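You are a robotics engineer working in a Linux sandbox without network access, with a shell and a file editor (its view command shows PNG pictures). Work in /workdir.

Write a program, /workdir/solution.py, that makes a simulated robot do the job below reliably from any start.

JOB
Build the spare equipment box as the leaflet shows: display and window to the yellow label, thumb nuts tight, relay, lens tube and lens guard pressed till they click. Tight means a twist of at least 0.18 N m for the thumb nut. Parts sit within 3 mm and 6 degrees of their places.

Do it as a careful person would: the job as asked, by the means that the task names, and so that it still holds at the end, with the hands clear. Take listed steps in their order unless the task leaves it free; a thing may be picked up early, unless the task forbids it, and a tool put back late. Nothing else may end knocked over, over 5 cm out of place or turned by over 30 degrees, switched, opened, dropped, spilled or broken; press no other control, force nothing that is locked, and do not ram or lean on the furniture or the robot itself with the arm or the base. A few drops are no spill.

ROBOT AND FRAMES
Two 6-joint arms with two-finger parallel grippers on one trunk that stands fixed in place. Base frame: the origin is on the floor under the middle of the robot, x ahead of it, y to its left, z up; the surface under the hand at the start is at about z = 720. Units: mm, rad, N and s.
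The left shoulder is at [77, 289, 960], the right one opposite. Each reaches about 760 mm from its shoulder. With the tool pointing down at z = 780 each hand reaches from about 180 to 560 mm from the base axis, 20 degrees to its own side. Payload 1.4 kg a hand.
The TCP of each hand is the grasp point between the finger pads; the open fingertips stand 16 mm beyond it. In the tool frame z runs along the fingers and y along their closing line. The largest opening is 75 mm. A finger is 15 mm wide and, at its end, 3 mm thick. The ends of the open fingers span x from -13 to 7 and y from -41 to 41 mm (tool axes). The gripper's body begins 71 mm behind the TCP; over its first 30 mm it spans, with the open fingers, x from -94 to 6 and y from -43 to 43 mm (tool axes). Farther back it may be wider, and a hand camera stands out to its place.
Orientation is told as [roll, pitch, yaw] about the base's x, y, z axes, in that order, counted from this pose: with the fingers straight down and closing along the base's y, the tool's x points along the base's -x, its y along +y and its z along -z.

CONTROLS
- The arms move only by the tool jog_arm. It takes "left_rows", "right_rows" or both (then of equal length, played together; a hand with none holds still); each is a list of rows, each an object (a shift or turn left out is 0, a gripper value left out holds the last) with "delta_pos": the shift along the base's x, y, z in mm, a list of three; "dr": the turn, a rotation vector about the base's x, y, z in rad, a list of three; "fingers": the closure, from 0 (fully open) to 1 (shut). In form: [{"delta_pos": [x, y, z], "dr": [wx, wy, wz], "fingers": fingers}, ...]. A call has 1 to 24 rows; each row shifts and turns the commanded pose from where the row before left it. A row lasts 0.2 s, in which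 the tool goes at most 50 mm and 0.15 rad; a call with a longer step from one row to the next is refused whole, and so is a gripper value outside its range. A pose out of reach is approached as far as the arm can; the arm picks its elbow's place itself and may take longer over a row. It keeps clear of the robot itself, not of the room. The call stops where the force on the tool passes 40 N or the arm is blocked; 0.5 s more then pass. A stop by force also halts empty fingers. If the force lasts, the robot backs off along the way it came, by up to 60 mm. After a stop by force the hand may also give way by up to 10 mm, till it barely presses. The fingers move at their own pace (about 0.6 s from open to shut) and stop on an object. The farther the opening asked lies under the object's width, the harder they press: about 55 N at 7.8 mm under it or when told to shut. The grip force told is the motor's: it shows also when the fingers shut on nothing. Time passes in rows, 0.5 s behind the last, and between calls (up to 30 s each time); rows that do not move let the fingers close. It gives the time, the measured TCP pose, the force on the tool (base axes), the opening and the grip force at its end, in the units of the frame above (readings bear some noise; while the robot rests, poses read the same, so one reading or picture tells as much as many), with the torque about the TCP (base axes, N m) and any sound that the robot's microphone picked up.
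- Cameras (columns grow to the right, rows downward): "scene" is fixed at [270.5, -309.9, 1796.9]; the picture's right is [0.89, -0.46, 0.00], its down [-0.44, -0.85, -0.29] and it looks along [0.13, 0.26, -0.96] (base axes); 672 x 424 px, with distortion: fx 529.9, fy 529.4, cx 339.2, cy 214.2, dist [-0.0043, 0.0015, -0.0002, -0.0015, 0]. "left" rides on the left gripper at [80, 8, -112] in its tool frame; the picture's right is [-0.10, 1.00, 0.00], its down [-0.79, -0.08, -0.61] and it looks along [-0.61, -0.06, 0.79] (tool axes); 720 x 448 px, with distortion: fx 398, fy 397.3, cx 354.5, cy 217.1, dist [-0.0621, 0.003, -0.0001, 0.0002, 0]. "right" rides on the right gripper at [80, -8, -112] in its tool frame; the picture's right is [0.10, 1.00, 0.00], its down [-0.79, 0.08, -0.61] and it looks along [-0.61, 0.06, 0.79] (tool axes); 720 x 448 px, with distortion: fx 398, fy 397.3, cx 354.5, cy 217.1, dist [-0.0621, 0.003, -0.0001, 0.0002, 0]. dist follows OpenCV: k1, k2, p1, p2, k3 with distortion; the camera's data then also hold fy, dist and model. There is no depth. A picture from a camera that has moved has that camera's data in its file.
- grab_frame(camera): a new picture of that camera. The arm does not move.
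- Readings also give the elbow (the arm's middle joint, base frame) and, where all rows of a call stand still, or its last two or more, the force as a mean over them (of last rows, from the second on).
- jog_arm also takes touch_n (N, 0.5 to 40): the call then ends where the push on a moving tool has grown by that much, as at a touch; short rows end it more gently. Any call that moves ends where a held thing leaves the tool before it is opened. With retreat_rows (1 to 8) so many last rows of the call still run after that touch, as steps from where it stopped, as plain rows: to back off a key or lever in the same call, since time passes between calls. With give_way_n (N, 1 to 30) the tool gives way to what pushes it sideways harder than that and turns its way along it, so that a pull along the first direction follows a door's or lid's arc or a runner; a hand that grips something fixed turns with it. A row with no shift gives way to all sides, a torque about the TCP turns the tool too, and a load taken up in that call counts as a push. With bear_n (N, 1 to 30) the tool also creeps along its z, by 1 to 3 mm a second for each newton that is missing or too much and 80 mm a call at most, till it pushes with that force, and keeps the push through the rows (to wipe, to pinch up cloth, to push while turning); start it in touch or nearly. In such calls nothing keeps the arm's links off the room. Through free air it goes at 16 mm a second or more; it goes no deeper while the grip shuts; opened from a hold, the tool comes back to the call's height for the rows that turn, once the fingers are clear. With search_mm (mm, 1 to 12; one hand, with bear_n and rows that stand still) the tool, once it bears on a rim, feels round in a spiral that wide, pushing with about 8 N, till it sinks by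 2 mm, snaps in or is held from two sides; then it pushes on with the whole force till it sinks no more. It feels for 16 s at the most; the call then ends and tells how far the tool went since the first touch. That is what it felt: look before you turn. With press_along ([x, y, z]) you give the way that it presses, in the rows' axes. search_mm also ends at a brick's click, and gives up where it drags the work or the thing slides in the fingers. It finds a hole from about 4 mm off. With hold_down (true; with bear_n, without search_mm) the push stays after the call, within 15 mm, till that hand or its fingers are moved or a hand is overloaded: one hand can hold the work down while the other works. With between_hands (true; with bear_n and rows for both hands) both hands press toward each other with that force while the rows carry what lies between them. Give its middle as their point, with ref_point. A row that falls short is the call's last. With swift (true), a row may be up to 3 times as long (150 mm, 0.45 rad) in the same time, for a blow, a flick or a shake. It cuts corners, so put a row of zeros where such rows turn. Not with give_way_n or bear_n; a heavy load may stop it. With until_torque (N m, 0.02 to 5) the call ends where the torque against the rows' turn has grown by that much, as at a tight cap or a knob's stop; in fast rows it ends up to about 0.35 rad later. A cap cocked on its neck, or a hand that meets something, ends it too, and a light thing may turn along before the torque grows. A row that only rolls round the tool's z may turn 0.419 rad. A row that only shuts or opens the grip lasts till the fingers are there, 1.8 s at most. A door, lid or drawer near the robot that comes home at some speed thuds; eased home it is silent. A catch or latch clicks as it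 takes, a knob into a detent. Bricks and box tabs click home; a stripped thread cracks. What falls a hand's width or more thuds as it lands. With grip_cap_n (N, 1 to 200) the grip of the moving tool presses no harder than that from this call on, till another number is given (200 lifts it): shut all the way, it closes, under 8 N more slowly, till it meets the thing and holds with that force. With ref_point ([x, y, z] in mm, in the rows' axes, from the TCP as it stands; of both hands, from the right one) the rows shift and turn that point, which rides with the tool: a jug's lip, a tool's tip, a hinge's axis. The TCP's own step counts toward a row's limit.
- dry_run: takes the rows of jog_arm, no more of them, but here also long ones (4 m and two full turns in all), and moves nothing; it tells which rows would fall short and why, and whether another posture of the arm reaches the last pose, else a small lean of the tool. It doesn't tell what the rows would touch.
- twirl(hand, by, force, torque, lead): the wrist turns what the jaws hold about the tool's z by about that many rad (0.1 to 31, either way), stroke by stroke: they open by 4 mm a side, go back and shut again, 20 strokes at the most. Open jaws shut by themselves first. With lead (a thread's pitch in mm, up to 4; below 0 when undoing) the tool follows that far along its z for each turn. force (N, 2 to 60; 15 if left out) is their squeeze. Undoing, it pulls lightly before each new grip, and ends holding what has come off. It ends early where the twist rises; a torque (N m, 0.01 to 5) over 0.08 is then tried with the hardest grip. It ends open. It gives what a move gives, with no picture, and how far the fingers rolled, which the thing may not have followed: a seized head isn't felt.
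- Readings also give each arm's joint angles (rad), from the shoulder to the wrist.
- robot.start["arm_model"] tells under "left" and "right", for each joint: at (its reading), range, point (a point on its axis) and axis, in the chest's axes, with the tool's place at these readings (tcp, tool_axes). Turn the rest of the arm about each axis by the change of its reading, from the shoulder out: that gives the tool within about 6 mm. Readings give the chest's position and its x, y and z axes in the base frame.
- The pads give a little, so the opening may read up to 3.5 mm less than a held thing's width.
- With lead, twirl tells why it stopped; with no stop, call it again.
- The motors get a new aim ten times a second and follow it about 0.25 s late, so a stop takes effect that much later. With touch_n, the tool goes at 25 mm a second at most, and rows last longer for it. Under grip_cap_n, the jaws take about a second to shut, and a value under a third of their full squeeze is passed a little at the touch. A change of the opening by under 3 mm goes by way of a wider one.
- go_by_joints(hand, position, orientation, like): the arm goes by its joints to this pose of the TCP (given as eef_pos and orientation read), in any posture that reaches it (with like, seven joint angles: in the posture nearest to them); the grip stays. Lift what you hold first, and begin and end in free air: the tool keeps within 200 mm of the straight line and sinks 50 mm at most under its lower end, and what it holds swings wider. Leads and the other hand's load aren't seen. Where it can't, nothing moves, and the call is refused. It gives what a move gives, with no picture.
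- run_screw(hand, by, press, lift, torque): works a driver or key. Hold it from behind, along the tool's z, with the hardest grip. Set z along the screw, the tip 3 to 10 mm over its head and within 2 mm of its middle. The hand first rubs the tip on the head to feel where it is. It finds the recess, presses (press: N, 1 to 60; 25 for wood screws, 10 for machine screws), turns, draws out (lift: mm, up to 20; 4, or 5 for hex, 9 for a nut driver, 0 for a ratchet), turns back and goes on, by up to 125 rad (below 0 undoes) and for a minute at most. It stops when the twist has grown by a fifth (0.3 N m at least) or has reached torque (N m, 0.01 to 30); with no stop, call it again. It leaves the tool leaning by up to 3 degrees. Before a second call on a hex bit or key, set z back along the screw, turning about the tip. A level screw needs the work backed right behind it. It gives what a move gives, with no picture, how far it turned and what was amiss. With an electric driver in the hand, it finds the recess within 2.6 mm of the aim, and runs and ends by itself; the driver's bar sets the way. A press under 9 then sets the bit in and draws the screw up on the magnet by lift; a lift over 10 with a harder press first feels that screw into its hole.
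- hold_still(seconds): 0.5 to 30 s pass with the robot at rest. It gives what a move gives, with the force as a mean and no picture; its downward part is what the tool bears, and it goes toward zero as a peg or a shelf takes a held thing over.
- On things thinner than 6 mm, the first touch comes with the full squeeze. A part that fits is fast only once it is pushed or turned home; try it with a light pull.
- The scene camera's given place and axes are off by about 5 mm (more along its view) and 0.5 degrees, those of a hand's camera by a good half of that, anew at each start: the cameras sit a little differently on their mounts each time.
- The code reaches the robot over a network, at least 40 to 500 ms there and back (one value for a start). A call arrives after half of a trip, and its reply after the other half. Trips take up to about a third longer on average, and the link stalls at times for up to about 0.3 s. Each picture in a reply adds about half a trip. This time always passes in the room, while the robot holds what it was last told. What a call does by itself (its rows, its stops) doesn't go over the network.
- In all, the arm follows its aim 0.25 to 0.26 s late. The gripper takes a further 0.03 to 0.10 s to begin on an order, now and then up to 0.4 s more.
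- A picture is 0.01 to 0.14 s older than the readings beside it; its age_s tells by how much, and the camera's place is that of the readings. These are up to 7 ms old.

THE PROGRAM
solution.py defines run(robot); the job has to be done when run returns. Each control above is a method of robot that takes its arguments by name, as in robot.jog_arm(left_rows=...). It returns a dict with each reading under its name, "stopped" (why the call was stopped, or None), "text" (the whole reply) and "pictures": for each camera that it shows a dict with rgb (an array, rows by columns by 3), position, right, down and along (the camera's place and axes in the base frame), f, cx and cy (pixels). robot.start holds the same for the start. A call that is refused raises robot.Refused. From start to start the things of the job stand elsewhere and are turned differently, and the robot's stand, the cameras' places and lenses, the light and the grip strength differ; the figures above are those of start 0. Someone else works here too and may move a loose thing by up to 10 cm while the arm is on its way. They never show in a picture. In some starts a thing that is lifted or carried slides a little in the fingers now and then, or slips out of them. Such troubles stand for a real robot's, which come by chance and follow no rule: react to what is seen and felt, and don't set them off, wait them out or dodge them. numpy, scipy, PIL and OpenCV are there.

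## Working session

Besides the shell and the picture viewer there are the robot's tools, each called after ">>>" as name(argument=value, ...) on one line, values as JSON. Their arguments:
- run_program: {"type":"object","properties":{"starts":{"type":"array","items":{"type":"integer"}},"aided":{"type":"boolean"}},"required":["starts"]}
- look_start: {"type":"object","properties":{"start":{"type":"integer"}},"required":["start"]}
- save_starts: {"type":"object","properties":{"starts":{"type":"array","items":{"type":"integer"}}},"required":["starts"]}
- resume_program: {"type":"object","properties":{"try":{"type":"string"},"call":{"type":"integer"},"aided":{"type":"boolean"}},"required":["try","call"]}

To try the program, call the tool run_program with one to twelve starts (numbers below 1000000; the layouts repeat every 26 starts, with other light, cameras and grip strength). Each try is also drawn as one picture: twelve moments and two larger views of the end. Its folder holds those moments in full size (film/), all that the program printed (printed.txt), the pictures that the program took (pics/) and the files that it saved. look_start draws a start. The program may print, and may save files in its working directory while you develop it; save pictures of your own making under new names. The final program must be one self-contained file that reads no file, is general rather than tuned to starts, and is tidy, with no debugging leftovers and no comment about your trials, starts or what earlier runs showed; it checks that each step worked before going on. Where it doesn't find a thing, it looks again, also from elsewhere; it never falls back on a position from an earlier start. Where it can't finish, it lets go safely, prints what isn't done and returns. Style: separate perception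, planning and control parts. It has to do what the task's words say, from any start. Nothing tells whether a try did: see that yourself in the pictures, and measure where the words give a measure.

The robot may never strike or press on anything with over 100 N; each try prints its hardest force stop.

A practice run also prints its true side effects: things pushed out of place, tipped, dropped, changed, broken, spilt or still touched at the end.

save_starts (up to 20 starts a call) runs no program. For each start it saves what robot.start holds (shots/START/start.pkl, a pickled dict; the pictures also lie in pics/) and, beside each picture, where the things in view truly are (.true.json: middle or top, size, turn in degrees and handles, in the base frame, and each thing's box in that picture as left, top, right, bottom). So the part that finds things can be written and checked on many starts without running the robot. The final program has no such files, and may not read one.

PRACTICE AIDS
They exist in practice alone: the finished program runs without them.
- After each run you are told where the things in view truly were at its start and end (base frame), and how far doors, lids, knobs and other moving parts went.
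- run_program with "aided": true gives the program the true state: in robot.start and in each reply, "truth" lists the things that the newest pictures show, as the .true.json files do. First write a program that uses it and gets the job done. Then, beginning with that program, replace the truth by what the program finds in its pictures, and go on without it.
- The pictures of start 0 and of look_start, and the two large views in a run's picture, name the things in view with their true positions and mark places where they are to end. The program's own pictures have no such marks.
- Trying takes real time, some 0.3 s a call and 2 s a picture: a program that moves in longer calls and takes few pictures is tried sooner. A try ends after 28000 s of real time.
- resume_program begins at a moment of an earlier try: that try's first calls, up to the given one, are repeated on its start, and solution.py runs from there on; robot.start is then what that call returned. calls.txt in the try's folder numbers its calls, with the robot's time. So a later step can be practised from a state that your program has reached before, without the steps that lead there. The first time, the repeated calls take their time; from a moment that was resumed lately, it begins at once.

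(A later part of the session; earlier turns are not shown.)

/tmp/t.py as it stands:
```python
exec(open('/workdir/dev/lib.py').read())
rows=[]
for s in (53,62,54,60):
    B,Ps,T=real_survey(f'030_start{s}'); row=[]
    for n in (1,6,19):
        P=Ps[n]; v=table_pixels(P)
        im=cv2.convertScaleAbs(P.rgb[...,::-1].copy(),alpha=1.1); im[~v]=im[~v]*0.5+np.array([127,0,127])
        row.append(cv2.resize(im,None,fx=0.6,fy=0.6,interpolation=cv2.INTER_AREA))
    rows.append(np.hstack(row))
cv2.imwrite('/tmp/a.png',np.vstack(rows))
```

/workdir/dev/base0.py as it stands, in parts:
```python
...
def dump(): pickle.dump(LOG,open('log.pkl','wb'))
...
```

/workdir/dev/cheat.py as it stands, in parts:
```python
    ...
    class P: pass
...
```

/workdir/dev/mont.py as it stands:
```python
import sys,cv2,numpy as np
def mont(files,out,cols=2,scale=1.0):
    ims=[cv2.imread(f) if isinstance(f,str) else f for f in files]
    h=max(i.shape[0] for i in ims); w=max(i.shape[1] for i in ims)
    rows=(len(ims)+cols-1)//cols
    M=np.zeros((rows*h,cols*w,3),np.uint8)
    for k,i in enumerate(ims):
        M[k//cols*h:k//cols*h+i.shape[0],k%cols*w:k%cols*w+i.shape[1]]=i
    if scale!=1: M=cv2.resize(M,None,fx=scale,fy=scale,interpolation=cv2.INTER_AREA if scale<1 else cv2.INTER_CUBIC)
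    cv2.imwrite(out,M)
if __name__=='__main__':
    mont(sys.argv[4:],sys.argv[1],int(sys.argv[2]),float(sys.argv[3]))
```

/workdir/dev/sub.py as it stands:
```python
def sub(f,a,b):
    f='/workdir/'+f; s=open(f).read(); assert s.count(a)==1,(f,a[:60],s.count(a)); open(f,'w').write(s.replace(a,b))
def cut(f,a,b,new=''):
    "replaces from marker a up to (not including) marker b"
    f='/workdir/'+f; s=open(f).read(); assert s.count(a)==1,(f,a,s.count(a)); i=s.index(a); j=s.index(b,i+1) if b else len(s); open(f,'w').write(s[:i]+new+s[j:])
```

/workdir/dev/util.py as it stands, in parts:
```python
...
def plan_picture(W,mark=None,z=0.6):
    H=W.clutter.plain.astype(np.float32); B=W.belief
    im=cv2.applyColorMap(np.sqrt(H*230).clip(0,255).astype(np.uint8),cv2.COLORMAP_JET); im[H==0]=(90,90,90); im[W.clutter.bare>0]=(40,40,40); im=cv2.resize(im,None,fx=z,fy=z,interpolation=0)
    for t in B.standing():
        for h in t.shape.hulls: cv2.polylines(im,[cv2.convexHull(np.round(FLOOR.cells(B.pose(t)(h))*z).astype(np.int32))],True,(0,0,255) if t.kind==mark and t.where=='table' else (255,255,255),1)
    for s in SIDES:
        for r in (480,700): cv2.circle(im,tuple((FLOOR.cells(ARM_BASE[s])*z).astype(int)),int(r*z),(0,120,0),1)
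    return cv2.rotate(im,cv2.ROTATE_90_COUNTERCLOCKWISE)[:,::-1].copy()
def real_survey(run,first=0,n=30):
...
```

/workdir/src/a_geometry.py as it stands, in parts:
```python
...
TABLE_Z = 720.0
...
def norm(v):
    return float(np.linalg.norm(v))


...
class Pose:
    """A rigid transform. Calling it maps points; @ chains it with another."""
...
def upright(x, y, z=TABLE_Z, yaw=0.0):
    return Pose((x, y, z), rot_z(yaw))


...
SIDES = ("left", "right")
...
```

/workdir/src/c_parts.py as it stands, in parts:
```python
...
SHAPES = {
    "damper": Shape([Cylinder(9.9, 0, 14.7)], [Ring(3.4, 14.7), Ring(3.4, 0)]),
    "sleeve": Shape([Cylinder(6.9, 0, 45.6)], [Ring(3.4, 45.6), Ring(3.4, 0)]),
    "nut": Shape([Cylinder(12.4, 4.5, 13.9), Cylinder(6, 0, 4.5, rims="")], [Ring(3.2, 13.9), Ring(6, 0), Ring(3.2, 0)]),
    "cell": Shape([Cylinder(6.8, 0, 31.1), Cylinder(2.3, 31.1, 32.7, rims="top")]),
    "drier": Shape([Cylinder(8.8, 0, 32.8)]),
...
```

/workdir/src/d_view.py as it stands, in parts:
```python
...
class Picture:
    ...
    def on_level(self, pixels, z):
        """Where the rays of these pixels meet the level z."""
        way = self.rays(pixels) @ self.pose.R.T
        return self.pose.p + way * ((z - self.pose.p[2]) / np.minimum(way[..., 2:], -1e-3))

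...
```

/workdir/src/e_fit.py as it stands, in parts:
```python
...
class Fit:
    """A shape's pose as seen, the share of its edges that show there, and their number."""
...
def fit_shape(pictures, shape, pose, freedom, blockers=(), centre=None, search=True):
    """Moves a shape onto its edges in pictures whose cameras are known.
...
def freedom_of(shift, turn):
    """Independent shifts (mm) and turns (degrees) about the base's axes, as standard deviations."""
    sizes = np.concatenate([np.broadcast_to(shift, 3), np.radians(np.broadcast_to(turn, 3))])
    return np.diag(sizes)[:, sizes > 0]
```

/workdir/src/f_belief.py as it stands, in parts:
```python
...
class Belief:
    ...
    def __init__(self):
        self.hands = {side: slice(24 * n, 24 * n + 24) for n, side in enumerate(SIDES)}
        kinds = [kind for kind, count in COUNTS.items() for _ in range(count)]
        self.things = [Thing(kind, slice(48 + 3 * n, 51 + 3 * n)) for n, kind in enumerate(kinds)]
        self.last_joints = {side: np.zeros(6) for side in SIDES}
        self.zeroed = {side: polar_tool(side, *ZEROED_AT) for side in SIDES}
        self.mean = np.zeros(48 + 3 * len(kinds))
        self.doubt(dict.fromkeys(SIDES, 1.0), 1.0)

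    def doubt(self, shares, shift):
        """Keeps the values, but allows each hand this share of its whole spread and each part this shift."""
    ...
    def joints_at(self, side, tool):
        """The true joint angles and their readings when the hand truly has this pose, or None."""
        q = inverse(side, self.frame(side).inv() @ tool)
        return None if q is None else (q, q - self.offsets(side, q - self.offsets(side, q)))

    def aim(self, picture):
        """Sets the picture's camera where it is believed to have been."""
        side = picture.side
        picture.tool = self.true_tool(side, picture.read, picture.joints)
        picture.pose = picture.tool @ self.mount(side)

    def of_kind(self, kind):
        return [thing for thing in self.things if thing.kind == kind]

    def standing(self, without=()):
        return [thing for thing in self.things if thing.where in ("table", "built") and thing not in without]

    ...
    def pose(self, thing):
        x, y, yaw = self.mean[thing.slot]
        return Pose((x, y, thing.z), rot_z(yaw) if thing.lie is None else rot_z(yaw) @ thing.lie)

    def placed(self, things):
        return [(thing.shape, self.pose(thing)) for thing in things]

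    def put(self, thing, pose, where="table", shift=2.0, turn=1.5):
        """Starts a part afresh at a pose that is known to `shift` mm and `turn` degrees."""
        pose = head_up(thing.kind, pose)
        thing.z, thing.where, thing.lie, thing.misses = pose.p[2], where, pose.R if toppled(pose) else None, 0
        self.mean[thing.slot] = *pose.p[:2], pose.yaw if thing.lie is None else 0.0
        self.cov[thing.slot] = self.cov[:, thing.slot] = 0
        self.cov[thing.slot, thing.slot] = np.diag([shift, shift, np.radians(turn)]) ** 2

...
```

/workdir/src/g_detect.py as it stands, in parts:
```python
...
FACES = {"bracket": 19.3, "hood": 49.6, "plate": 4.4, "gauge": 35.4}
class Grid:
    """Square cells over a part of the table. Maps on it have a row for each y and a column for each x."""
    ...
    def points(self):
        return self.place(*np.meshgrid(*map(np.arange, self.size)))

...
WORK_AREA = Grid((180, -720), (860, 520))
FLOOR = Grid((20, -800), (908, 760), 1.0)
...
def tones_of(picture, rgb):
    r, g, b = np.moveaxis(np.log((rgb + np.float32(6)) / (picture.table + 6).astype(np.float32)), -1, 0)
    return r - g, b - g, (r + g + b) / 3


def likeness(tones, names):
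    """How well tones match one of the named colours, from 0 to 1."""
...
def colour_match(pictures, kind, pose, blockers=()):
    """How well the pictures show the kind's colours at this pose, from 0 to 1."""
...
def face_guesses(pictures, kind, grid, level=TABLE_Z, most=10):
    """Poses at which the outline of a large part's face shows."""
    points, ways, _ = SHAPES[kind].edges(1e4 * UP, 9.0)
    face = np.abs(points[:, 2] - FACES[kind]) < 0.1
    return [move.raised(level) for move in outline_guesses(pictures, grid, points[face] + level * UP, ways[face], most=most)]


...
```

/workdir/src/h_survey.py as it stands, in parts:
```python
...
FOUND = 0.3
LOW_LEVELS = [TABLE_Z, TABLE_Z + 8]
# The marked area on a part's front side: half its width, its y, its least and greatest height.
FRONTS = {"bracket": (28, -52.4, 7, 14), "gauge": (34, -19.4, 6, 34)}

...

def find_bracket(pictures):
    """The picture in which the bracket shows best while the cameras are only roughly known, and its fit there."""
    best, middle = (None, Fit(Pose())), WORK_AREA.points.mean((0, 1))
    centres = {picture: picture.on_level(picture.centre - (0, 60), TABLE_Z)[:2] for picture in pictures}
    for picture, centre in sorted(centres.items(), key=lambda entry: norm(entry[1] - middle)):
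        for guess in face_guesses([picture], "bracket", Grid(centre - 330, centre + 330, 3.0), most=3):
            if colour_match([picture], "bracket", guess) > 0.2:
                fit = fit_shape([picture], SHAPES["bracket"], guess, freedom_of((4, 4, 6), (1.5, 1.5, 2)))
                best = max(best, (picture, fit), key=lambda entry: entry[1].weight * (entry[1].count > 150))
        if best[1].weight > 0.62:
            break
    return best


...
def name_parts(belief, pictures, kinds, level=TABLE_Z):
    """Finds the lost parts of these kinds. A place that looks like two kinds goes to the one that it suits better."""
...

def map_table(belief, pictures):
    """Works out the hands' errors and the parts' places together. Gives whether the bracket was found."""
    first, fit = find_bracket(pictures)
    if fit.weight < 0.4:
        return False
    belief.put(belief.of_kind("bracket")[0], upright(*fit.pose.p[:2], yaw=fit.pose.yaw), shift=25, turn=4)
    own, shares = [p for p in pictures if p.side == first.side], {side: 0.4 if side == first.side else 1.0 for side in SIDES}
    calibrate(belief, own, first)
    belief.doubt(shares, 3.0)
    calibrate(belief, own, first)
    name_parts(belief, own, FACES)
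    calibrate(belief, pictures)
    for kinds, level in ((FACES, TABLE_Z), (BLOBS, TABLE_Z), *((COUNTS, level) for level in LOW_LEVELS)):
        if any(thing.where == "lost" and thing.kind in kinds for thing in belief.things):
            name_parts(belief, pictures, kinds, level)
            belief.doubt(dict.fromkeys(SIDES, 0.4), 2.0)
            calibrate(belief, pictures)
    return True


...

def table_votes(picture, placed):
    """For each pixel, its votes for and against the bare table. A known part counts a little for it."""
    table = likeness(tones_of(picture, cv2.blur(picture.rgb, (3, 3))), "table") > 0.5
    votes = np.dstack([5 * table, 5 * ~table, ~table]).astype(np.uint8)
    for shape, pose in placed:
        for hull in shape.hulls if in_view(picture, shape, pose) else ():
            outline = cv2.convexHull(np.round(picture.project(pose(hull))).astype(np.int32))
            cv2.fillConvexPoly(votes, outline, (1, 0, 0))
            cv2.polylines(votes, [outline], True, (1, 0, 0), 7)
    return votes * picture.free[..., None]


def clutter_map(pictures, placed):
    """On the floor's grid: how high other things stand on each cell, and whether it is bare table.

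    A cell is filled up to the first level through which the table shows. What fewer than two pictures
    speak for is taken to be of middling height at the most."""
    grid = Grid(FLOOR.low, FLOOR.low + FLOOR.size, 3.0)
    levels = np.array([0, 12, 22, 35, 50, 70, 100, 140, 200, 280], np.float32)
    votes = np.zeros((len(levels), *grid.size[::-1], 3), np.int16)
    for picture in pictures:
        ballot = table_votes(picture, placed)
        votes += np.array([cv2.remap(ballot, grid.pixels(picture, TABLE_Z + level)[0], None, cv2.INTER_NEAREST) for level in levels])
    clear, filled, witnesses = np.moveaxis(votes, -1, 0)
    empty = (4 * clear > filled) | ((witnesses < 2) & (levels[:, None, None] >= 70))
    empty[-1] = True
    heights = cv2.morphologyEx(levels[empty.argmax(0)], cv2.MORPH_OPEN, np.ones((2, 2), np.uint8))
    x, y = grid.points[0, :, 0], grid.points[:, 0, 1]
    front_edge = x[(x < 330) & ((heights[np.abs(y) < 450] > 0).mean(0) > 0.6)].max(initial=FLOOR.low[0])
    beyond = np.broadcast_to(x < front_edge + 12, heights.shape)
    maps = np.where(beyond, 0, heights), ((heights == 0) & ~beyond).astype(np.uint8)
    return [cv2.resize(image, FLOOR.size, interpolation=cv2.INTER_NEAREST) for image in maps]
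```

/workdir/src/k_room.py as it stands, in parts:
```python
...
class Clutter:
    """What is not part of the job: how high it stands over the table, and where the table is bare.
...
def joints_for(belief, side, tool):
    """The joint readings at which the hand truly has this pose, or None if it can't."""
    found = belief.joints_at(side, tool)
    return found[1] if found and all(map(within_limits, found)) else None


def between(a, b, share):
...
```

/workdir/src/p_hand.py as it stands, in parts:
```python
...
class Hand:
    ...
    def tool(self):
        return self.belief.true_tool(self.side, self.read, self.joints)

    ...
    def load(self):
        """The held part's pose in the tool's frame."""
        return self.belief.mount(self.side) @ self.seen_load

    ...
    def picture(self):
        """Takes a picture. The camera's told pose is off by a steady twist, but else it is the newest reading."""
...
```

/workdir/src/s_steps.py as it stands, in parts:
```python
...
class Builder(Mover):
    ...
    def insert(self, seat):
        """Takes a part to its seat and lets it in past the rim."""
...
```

```bash
cd /workdir && cat dev/m.py dev/lib.py dev/util.py dev/s2.py dev/s1.py dev/z.py
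```

```text
# m.py experiment [-s(urvey for real)] [-p(ictures)] start... : runs the experiment on the mock; logs in /tmp/mock/N
exec(open('/workdir/dev/lib.py').read()); RESUME=None; HOOK=None
for f in ('harness','cheat','mock'): exec(compile(open(f'/workdir/dev/{f}.py').read(),f,'exec'))
if '-s' not in sys.argv: Watcher.survey=quick_survey
D.save='-p' in sys.argv
if '-1' in sys.argv: Builder.persist.__kwdefaults__['tries']=1
if '-b' in sys.argv: go_blind(); patch_look=lambda W:None
exec(compile(open(sys.argv[1]).read(),sys.argv[1],'exec'))
import shutil
for n in [int(a) for a in sys.argv[2:] if a[0]!='-']:
    shutil.rmtree(f'/tmp/mock/{n}',ignore_errors=True); os.makedirs(f'/tmp/mock/{n}'); os.chdir(f'/tmp/mock/{n}'); D.out=None; D.calls=D.npic=D.depth=0; D.troubles=[]; t0=time.process_time()
    M=mock_for(26+n%26,n); M.hook=HOOK; buf=io.StringIO(); sys.stdout=buf; run(M); sys.stdout=sys.__stdout__; out=buf.getvalue().split('\n')
    D.worker.refusal=None; open('end.z','wb').write(zlib.compress(dumps((D.worker,0)))); cv2.imwrite('end.png',plan_picture(D.worker,D.worker.todo[0].kind if D.worker.todo else None))
    print(n,'built',sum(bool(t[2]) for t in M.things),'t',round(M.t),'cpu',round(time.process_time()-t0),M.events[:8],out[0].split('Not f')[0] if len(out)>2 else '',out[-2],flush=True)
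import glob,pickle,sys,os
os.environ['OPENBLAS_NUM_THREADS']='1'
sys.path.insert(0,'/workdir/dev')
for _f in sorted(glob.glob('/workdir/src/*.py')): exec(compile(open(_f).read(),_f,'exec'))
from mont import mont
np.set_printoptions(precision=2,suppress=True,linewidth=170)
exec(open('/workdir/dev/util.py').read())
NAMES={'stud bracket':'bracket','damper':'damper','spacer sleeve':'sleeve','carrier plate':'plate','spare gauge':'gauge','backup cell':'cell','drier cartridge':'drier','hood':'hood','thumb nut':'nut','relay':'relay','lens tube':'tube','lens guard':'guard'}
def nominal_mount(side):
    s=1 if side=='left' else -1
    right=np.array([-0.10*s,1,0]); along=np.array([-0.61,-0.06*s,0.79]); down=np.array([-0.79,-0.08*s,-0.61])
    return Pose(MOUNTS[side].p,Rotation.from_matrix(np.array([right,down,along]).T).as_matrix())
def truth_of(L):
    T={}
    for l in L:
        for t in l['truth'] or []: T[(t['name'],tuple(t['centre']))]=t
    return [(NAMES[t['name']],upright(t['centre'][0],t['centre'][1],t['foot_top_z'][0],np.radians(t['yaw']))) for t in T.values()]
def pic_of(l):
    P=Picture(l['pic'],l['cam'],l['opening'])
    if l['cam']!='scene': mask_gripper(P,nominal_mount(l['cam']))
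    return P
def draw(P,placed,z=1,blockers=(),gain=1.3,col=(0,0,255),im=None):
    if im is None:
        im=cv2.resize(cv2.convertScaleAbs(P.rgb[...,::-1].copy(),alpha=gain),None,fx=z,fy=z,interpolation=cv2.INTER_CUBIC)
    if placed:
      e=expected_edges(P,placed,blockers,spacing=3 if z>1 else 4)
      for u in e.pixels: cv2.circle(im,(int(((u[0]+.5)*z-.5)*16),int(((u[1]+.5)*z-.5)*16)),10 if z<3 else 16,col,-1,cv2.LINE_AA,4)
    return im
def true_pose(P,truth,verbose=False):
    placed=[(SHAPES[n],p) for n,p in truth if n in SHAPES]
    f=fit_edges(P,placed,P.pose.p,freedom_of(8,3.0))
    P.pose=f.move.inv()@P.pose
    f=fit_edges(P,placed,P.on_level(P.centre-[0,100],720),freedom_of(5,1.5))
    P.pose=f.move.inv()@P.pose
    return f
def plane(P,T,o,a,b,ra,rb,s=4,gain=1.5,grid=10):
    A,B=np.meshgrid(np.arange(*ra,1/s),np.arange(*rb,1/s))
    X=T(np.array(o)+A[...,None]*np.array(a)+B[...,None]*np.array(b))
    im=cv2.convertScaleAbs(P.colours(P.project(X))[...,::-1].copy(),alpha=gain); ov=im.copy()
    for x in range(ra[0],ra[1],grid): cv2.line(ov,(int((x-ra[0])*s),0),(int((x-ra[0])*s),2000),(0,0,255) if x%50==0 else (0,255,255),1)
    for x in range(rb[0],rb[1],grid): cv2.line(ov,(0,int((x-rb[0])*s)),(2000,int((x-rb[0])*s)),(0,0,255) if x%50==0 else (0,255,255),1)
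    im=cv2.addWeighted(im,0.6,ov,0.4,0)
    for x in range(ra[0],ra[1],2*grid): cv2.putText(im,str(x),(int((x-ra[0])*s),12),0,0.4,(255,0,255),1)
    for x in range(rb[0],rb[1],grid): cv2.putText(im,str(x),(0,int((x-rb[0])*s)),0,0.4,(255,0,255),1)
    return im
ex,ey,ez=np.eye(3)
def survey_log(s):
    f=sorted(glob.glob(f'/workdir/runs/01[012]_start{s}/log.pkl'))[-1]; st,L=pickle.load(open(f,'rb')); T=[]
    for l in L:
        for t in l['truth']:
            if t['name'] in NAMES and not any(k[0]==NAMES[t['name']] and norm(k[1].p[:2]-t['centre'][:2])<3 for k in T):
                T.append((NAMES[t['name']],upright(t['centre'][0],t['centre'][1],t['foot_top_z'][0],np.radians(t['yaw']))))
    return st,L,T
def survey_pics(s):
    st,L,T=survey_log(s); Ps=[]; tw={}
    for side in SIDES:
        pairs=[(told_camera(l['pic']),tool_of(side,l['o'])@MOUNTS[side]) for l in L[1:] if l['cam']==side]
        tw[side]=np.median([[*(c.p-t.p),*vector_of(c.R@t.R.T)] for t,c in pairs],0)
    for l in L[1:]:
        side=l['cam']; t=told_camera(l['pic'])
        P=Picture(side,l['pic'],t.moved(tw[side],t.p)@MOUNTS[side].inv(),joints_of(side,l['o']),l['opening']); P.camera=side; mask_gripper(P,MOUNTS[side]); Ps.append(P)
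    return st,MOUNTS,Ps,T,L[0]['pic']
def true_pics(s):
    st,told,Ps,T,S=survey_pics(s); poses,mean=pickle.load(open(f'/workdir/dev/cache/true{s}.pkl','rb'))
    for P,(p,R) in zip(Ps,poses): P.pose=Pose(p,R)
    return st,told,Ps,T,S
def crop(P,X,r,out=64):
    u=P.project(X); h=r*P.focal[0]/P.pose.inv()(X)[2]
    g=np.stack(np.meshgrid(np.linspace(-h,h,out),np.linspace(-h,h,out)),-1)+u
    return P.colours(g).astype(np.uint8)[...,::-1].copy()
def set_tables(Ps):
    for side in SIDES:
        c=table_colour([P for P in Ps if P.camera==side])
        for P in Ps:
            if P.camera==side: P.table=c
def load_looks(run):
    out=[]; f=open(f'/workdir/runs/{run}/looks.pkl','rb')
    while True:
        u=pickle.Unpickler(f); u.persistent_load=lambda n: None if n=='robot' else SHAPES[n[6:]] if n.startswith('shape:') else globals()[n]
        try: out.append(u.load())
        except EOFError: return out
def look_pic(l):
    P=Picture.__new__(Picture); P.side,P.opening,P.joints=l['side'],l['opening'],l['joints']; P.rgb=cv2.imdecode(l['rgb'],1)
    P.focal,P.centre,P.dist=l['lens']; P.read,P.pose,P.tool,P.table=l['read'],l['pose'],l['tool'],l['table']
    P.free=np.ones(P.rgb.shape[:2],np.uint8); mask_gripper(P,l['mount']); return P
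def load_ck(path):
    import zlib,io
    u=pickle.Unpickler(io.BytesIO(zlib.decompress(open(path,'rb').read()))); u.persistent_load=lambda n: None if n=='robot' else SHAPES[n[6:]] if n.startswith('shape:') else globals()[n]
    return u.load()[0]
def mapped(s):
    st,_,Ps,T,S=survey_pics(s); B=Belief(); poses,B.mean,th=pickle.load(open(f'/workdir/dev/cache/map{s}.pkl','rb'))
    for P in Ps: B.aim(P)
    set_tables(Ps)
    for P,(p,R) in zip(Ps,poses): P.pose=Pose(p,R)
    for t,(k,w,z) in zip(B.things,th): t.where,t.z=w,z
    return B,Ps,T
def plan_picture(W,mark=None,z=0.6):
    H=W.clutter.plain.astype(np.float32); B=W.belief
    im=cv2.applyColorMap(np.sqrt(H*230).clip(0,255).astype(np.uint8),cv2.COLORMAP_JET); im[H==0]=(90,90,90); im[W.clutter.bare>0]=(40,40,40); im=cv2.resize(im,None,fx=z,fy=z,interpolation=0)
    for t in B.standing():
        for h in t.shape.hulls: cv2.polylines(im,[cv2.convexHull(np.round(FLOOR.cells(B.pose(t)(h))*z).astype(np.int32))],True,(0,0,255) if t.kind==mark and t.where=='table' else (255,255,255),1)
    for s in SIDES:
        for r in (480,700): cv2.circle(im,tuple((FLOOR.cells(ARM_BASE[s])*z).astype(int)),int(r*z),(0,120,0),1)
    return cv2.rotate(im,cv2.ROTATE_90_COUNTERCLOCKWISE)[:,::-1].copy()
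def real_survey(run,first=0,n=30):
    "pictures of a scan as the program had them, and the truth"
    L=load_looks(run)[first:first+n]; Ps=[look_pic(l) for l in L]; T=[]; B=Belief()
    for l in L:
        for t in l['truth']:
            if t['name'] in NAMES and not any(k[0]==NAMES[t['name']] and norm(k[1].p[:2]-t['centre'][:2])<3 for k in T):
                T.append((NAMES[t['name']],upright(t['centre'][0],t['centre'][1],t['foot_top_z'][0],np.radians(t['yaw']))))
    for P in Ps: B.aim(P)
    tc={side:table_colour([p for p in Ps if p.side==side]) for side in SIDES}
    for P in Ps: P.table=tc[P.side]
    return B,Ps,T
exec(open('/workdir/dev/lib.py').read())
import time
for run in sys.argv[1:]:
    run,_,first=run.partition(':')
    B,Ps,T=real_survey(run,int(first or 0)); t0=time.process_time()
    first,fit=find_bracket(Ps); tb=[p for k,p in T if k=='bracket'][0]
    ok=map_table(B,Ps); errs=[]
    for t in B.things:
        d=min([norm(B.pose(t).p[:2]-p.p[:2]) for k,p in T if k==t.kind] or [-1])
        errs.append(t.kind+':LOST' if t.where=='lost' else f'{t.kind}:{d:.0f}' if d>3.5 else '')
    print(run,ok,'bracket',Ps.index(first) if first else None,f'{fit.weight:.2f}',(fit.pose.p-tb.p).round(),round(np.degrees(wrap(fit.pose.yaw-tb.yaw,np.pi))),' '.join(filter(None,errs)),f'cpu {time.process_time()-t0:.0f}',flush=True)
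    pickle.dump(([(P.pose.p,P.pose.R) for P in Ps],B.mean,[(t.kind,t.where,t.z) for t in B.things]),open(f'/workdir/dev/cache/m_{run}.pkl','wb'))
exec(open('/workdir/dev/lib.py').read()); import time
_cal=calibrate; LOG=[]
def calibrate(B,Ps,first=None):
    u=_cal(B,Ps,first); LOG.append(f'{len(u)}/{len(B.standing())}@{time.process_time()-t0:.0f}'); return u
for s in map(int,sys.argv[1:]):
    st,_,Ps,T,S=survey_pics(s); B=Belief(); t0=time.process_time(); LOG.clear()
    for P in Ps: B.aim(P)
    set_tables(Ps)
    order=[10,6,8,0,9,7,11,1,5,3,4,2]; Q=[Ps[k+o] for k in order for o in (12,0)]
    ok=map_table(B,Q); errs=[]; bad=[]; left=list(B.standing())
    for k,p in T:
        c=[t for t in left if t.kind==k]; t=min(c,key=lambda t:norm(B.pose(t).p-p.p)) if c else None
        if t and norm(B.pose(t).p-p.p)<12:
            left.remove(t); errs.append(B.pose(t).p-p.p); q=B.pose(t)
            if k in FRONTS:
                ev=front_evidence(Ps,k,q,B.placed([x for x in B.standing() if x is not t])); LOG.append(f'{k[0]}{ev*np.sign(np.cos(q.yaw-p.yaw)):+.1f}')
                if ev<0: B.mean[t.slot][2]+=np.pi
            elif k in('plate','hood','relay') and abs(wrap(q.yaw-p.yaw,np.pi if k=='relay' else 2*np.pi))>0.15: bad.append(f'YAW {k}')
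            if abs(errs[-1][2])>2: bad.append(f'Z {k} {errs[-1][2]:.0f}')
        else: bad.append(f'MISS {k}{p.p.round()}')
    e=np.array(errs)[:,:2]
    print(s,ok,' '.join(LOG),'mean',e.mean(0).round(1),'max %.1f'%np.linalg.norm(e-e.mean(0),axis=1).max(),bad,'lost',[t.kind for t in B.things if t.where=='lost'],'extra',[(t.kind,*map(int,B.pose(t).p[:2])) for t in left],flush=True)
    pickle.dump(([(P.pose.p,P.pose.R) for P in Ps],B.mean,[(t.kind,t.where,t.z) for t in B.things]),open(f'dev/cache/map{s}.pkl','wb'))
# z.py run x0 y0 w h zoom call...
exec(open('/workdir/dev/lib.py').read())
run=sys.argv[1]; x0,y0,w,h,z=map(int,sys.argv[2:7]); calls=list(map(int,sys.argv[7:])); ims=[]
for l in load_looks(run):
    if l['call'] in calls:
        P=look_pic(l); placed=[(SHAPES[k],p) for k,wh,p in l['things'] if wh in('table','built') and in_view(P,SHAPES[k],p)]
        if l['held']: placed.append((SHAPES[l['held'][0]],P.pose@l['held'][1]))
        im=draw(P,placed,z)[y0*z:(y0+h)*z,x0*z:(x0+w)*z].copy(); cv2.putText(im,str(l['call']),(4,16),0,0.6,(255,0,255),2); ims.append(im)
mont(ims,'/tmp/a.png',max(1,min(len(ims),1500//(w*z))))
```

```bash
cd /workdir && cat > /tmp/e1.py <<'EOF'
import sys; sys.path.insert(0,'/workdir/dev')
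from sub import *
# A
sub('src/k_room.py','''    found = belief.joints_at(side, tool)
    elbow = min(''','''    found = belief.joints_at(side, tool)
    if found and level <= tool.p[2]:
        return tool
    elbow = min(''')
# B
sub('src/h_survey.py','''def table_votes(picture, placed):
    """For each pixel, its votes for and against the bare table. A known part counts a little for it."""
    table = likeness(tones_of(picture, cv2.blur(picture.rgb, (3, 3))), "table") > 0.5
''','''def table_pixels(picture):
    """Where the table's colour shows, and the glare into which it fades without an edge."""
    tinted = likeness(tones_of(picture, cv2.blur(picture.rgb, (3, 3))), "table") > 0.5
    steps = cv2.morphologyEx(cv2.GaussianBlur(picture.rgb, (0, 0), 1.5), cv2.MORPH_GRADIENT, np.ones((3, 3), np.uint8))
    _, regions = cv2.connectedComponents((steps.max(2) < 7).astype(np.uint8) * picture.free, connectivity=4)
    share = np.bincount(regions.ravel(), tinted.ravel()) / np.bincount(regions.ravel())
    return tinted | ((regions > 0) & (share[regions] > 0.15))


def table_votes(picture, placed):
    """For each pixel, its votes for and against the bare table. A known part counts a little for it."""
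    table = table_pixels(picture)
''')
EOF
python /tmp/e1.py && python /tmp/t.py
```

```text
(no output)
```

View /tmp/a.png

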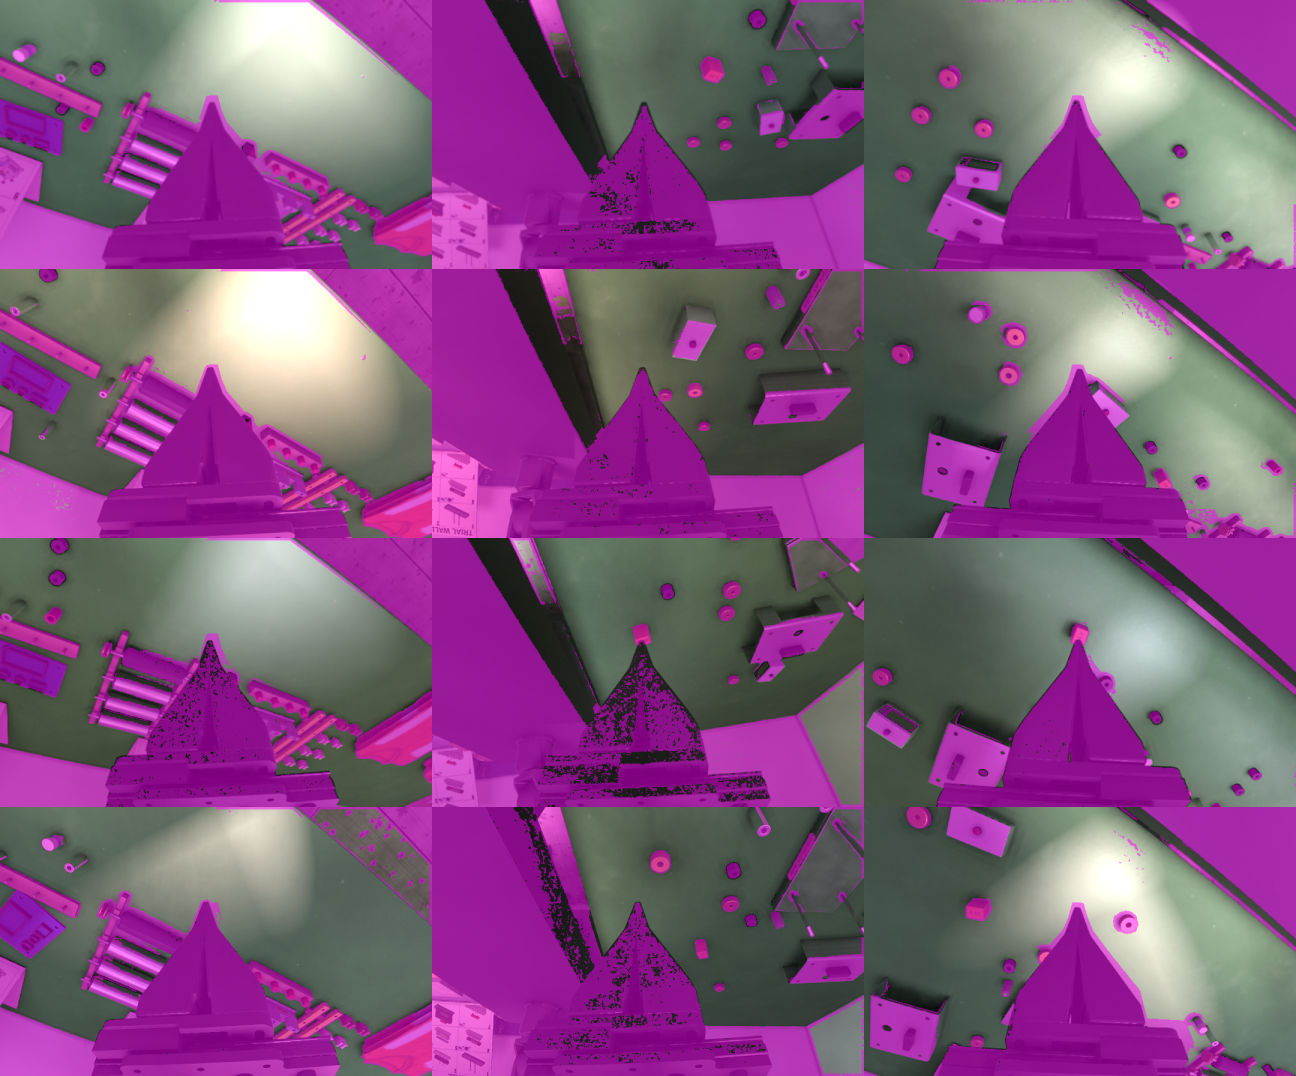

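```bash
cd /workdir && cat > /tmp/e2.py <<'EOF'
import sys; sys.path.insert(0,'/workdir/dev')
from sub import *
cut('src/h_survey.py','def find_bracket(pictures):','def calibrate(','''def bracket_sightings(pictures):
    """Pictures and fits of what looks like the bracket while the cameras are only roughly known, the likeliest first."""
    doubtful, middle = [], WORK_AREA.points.mean((0, 1))
    centres = {picture: picture.on_level(picture.centre - (0, 60), TABLE_Z)[:2] for picture in pictures}
    for picture, centre in sorted(centres.items(), key=lambda entry: norm(entry[1] - middle)):
        guesses = face_guesses([picture], "bracket", Grid(centre - 330, centre + 330, 3.0), most=3)
        fits = [fit_shape([picture], SHAPES["bracket"], guess, freedom_of(*spreads))
                for guess in guesses if colour_match([picture], "bracket", guess) > 0.2
                for spreads in (((4, 4, 6), (1.5, 1.5, 2)), ((6, 6, 10), 3))]
        fit = max((fit for fit in fits if fit.count > 150), key=lambda fit: fit.weight, default=Fit(None))
        if fit.weight > 0.6:
            yield picture, fit
        elif fit.weight > 0.38:
            doubtful.append((picture, fit))
    yield from sorted(doubtful, key=lambda entry: -entry[1].weight)


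''')
cut('src/h_survey.py','def map_table(belief, pictures):','    for kinds, level in ((FACES','''def anchor(belief, pictures, first, fit):
    """Learns the hands' errors from the large parts, starting at one sighting of the bracket.

    Gives whether other pictures of both hands bear it out."""
    belief.put(belief.of_kind("bracket")[0], upright(*fit.pose.p[:2], yaw=fit.pose.yaw), shift=25, turn=4)
    own, shares = [p for p in pictures if p.side == first.side], {side: 0.4 if side == first.side else 1.0 for side in SIDES}
    if len(calibrate(belief, own, first)) < 3:
        return False
    belief.doubt(shares, 3.0)
    calibrate(belief, own, first)
    name_parts(belief, own, FACES)
    sides = [picture.side for picture in calibrate(belief, pictures)]
    return min(map(sides.count, SIDES)) > 2


def map_table(belief, pictures):
    """Works out the hands' errors and the parts' places together. Gives whether the bracket was found."""
    for first, fit in itertools.islice(bracket_sightings(pictures), 5):
        if anchor(belief, pictures, first, fit):
            break
        belief.forget()
        for picture in pictures:
            belief.aim(picture)
    else:
        return False
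''')
sub('src/f_belief.py','''        self.mean = np.zeros(48 + 3 * len(kinds))
        self.doubt(dict.fromkeys(SIDES, 1.0), 1.0)
''','''        self.forget()

    def forget(self):
        self.mean = np.zeros(48 + 3 * len(self.things))
        self.doubt(dict.fromkeys(SIDES, 1.0), 1.0)
        for thing in self.things:
            thing.where = "lost"
''')
EOF
python /tmp/e2.py && cat > dev/s2.py <<'EOF'
exec(open('/workdir/dev/lib.py').read())
import time
_cal=calibrate; LOG=[]
def calibrate(B,Ps,first=None):
    u=_cal(B,Ps,first); LOG.append(f'{sum(p.side=="left" for p in u)}+{sum(p.side=="right" for p in u)}'); return u
_an=anchor
def anchor(B,Ps,first,fit):
    LOG.append(f'[{Ps.index(first)} w{fit.weight:.2f} d{norm(fit.pose.p[:2]-tb.p[:2]):.0f}]'); return _an(B,Ps,first,fit)
for run in sys.argv[1:]:
    run,_,first=run.partition(':'); LOG.clear()
    B,Ps,T=real_survey(run,int(first or 0)); t0=time.process_time()
    tb=[p for k,p in T if k=='bracket'][0]
    ok=map_table(B,Ps); errs=[]
    for t in B.things:
        d=min([norm(B.pose(t).p[:2]-p.p[:2]) for k,p in T if k==t.kind] or [-1])
        errs.append(t.kind+':LOST' if t.where=='lost' else f'{t.kind}:{d:.0f}' if d>4.5 else '')
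    print(run,ok,' '.join(LOG),' '.join(filter(None,errs)),f'cpu {time.process_time()-t0:.0f}',flush=True)
    pickle.dump(([(P.pose.p,P.pose.R) for P in Ps],B.mean,[(t.kind,t.where,t.z) for t in B.things]),open(f'/workdir/dev/cache/m_{run}.pkl','wb'))
EOF
(python dev/s2.py 030_start54 030_start54:30 030_start54:60 030_start52 030_start53 > /tmp/o1 2>&1 &) ; python dev/s2.py 030_start56 030_start57 030_start58 030_start60 030_start62 2>&1 | tail -20; sleep 15; cat /tmp/o1
```

```text
030_start56 True [23 w0.60 d17] 0+11 0+11 12+15 14+15 nut:86 nut:202 cpu 52
030_start57 True [23 w0.74 d7] 0+11 0+11 11+15 12+15  cpu 61
030_start58 True [23 w0.68 d9] 0+9 0+9 12+15 13+15 nut:121 nut:137 cpu 51
030_start60 True [23 w0.77 d13] 0+10 0+10 14+15 14+15 nut:264 cpu 56
030_start62 True [23 w0.73 d3] 0+9 0+9 14+13 15+14 sleeve:5 nut:172 cpu 71
030_start54 True [23 w0.72 d23] 0+10 0+10 13+15 13+15 nut:51 nut:269 cpu 52
030_start54 True [26 w0.77 d18] 0+8 0+8 14+15 14+15 nut:268 nut:51 cpu 64
Traceback (most recent call last):
  File "/workdir/dev/s2.py", line 11, in <module>
    B,Ps,T=real_survey(run,int(first or 0)); t0=time.process_time()
           ~~~~~~~~~~~^^^^^^^^^^^^^^^^^^^^^
  File "<string>", line 106, in real_survey
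  File "/workdir/src/g_detect.py", line 81, in table_colour
    return np.median(np.vstack([p.colours(p.project(points[visible(p, points, ())])) for p in pictures]), 0)
                     ~~~~~~~~~^^^^^^^^^^^^^^^^^^^^^^^^^^^^^^^^^^^^^^^^^^^^^^^^^^^^^^^^^^^^^^^^^^^^^^^^^^
ValueError: need at least one array to concatenate
```

```bash
cd /workdir && (python dev/s2.py 030_start52 > /tmp/o1 2>&1 &) ; python dev/s2.py 030_start53; sleep 5; cat /tmp/o1; cat > dev/c2.py <<'EOF'
exec(open('/workdir/dev/lib.py').read())
ims=[]
for run in sys.argv[1:]:
    first=30 if run.endswith('54') else 0
    B,Ps,T=real_survey(run,first); poses,B.mean,th=pickle.load(open(f'/workdir/dev/cache/m_{run}.pkl','rb'))
    for P,(p,R) in zip(Ps,poses): P.pose=Pose(p,R)
    for t,(k,w,z) in zip(B.things,th): t.where,t.z=w,z
    class W: pass
    W.belief=B; W.clutter=Clutter(*clutter_map(Ps,B.placed(B.standing()))); im=plan_picture(W,z=0.45); cv2.putText(im,run,(5,20),0,0.6,(255,255,255),2); ims.append(im)
mont(ims,'/tmp/a.png',2)
EOF
python dev/c2.py 030_start{53,62,54,60,56,57}
```

```text
030_start53 True [23 w0.68 d10] 0+8 0+8 15+13 15+14  cpu 57
030_start52 True [23 w0.70 d12] 0+10 0+10 13+15 14+15 nut:104 nut:84 cpu 57
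```

View /tmp/a.png

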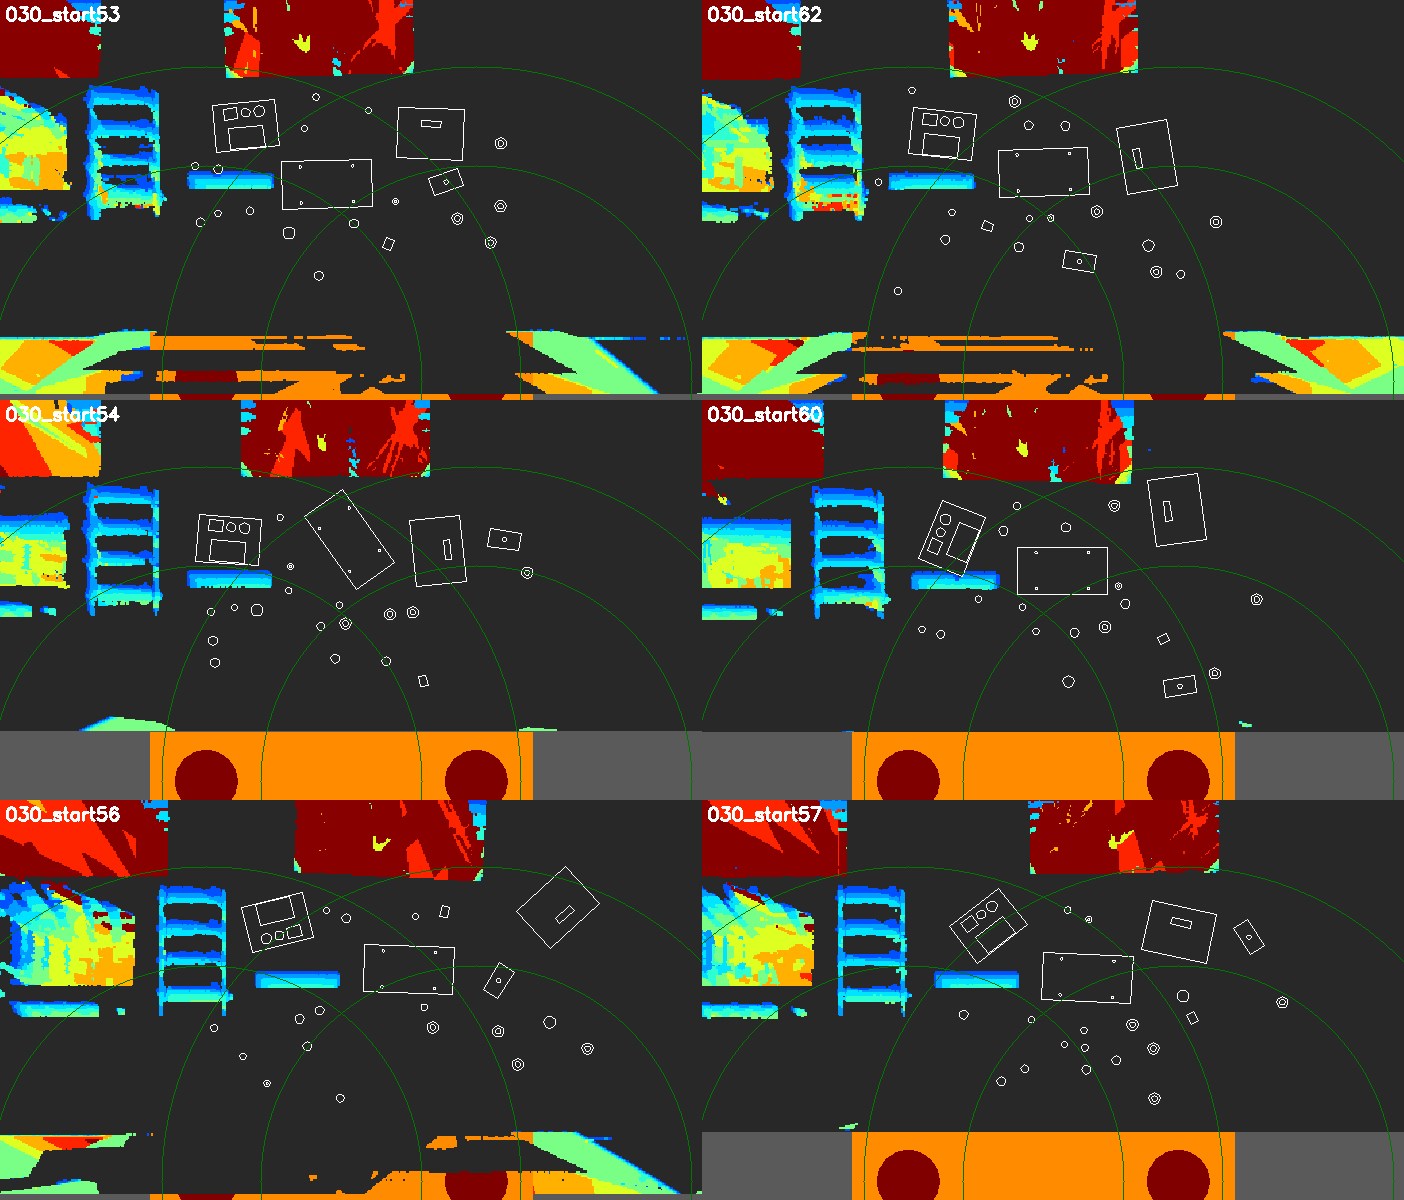

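```bash
cd /workdir && cat > /tmp/e3.py <<'EOF'
import sys; sys.path.insert(0,'/workdir/dev')
from sub import *
sub('src/h_survey.py','''    tinted = likeness(tones_of(picture, cv2.blur(picture.rgb, (3, 3))), "table") > 0.5
    steps''','''    tones = tones_of(picture, cv2.blur(picture.rgb, (3, 3)))
    tinted = likeness(tones, "table") > 0.5
    steps''')
sub('src/h_survey.py','''    return tinted | ((regions > 0) & (share[regions] > 0.15))''','''    return tinted | ((regions > 0) & (share[regions] > 0.15) & (tones[2] > 0))''')
sub('src/h_survey.py','''.max(initial=FLOOR.low[0])
    beyond = np.broadcast_to(x < front_edge + 12, heights.shape)''','''.max(initial=FLOOR.low[0])
    beyond = np.broadcast_to(x < max(front_edge + 12, OWN_STRIP), heights.shape)''')
sub('src/h_survey.py','''LOW_LEVELS = [TABLE_Z, TABLE_Z + 8]
''','''LOW_LEVELS = [TABLE_Z, TABLE_Z + 8]
OWN_STRIP = 200.0
''')
EOF
python /tmp/e3.py; python dev/c2.py 030_start{53,62,54,60,56,52}
```

```text
(no output)
```

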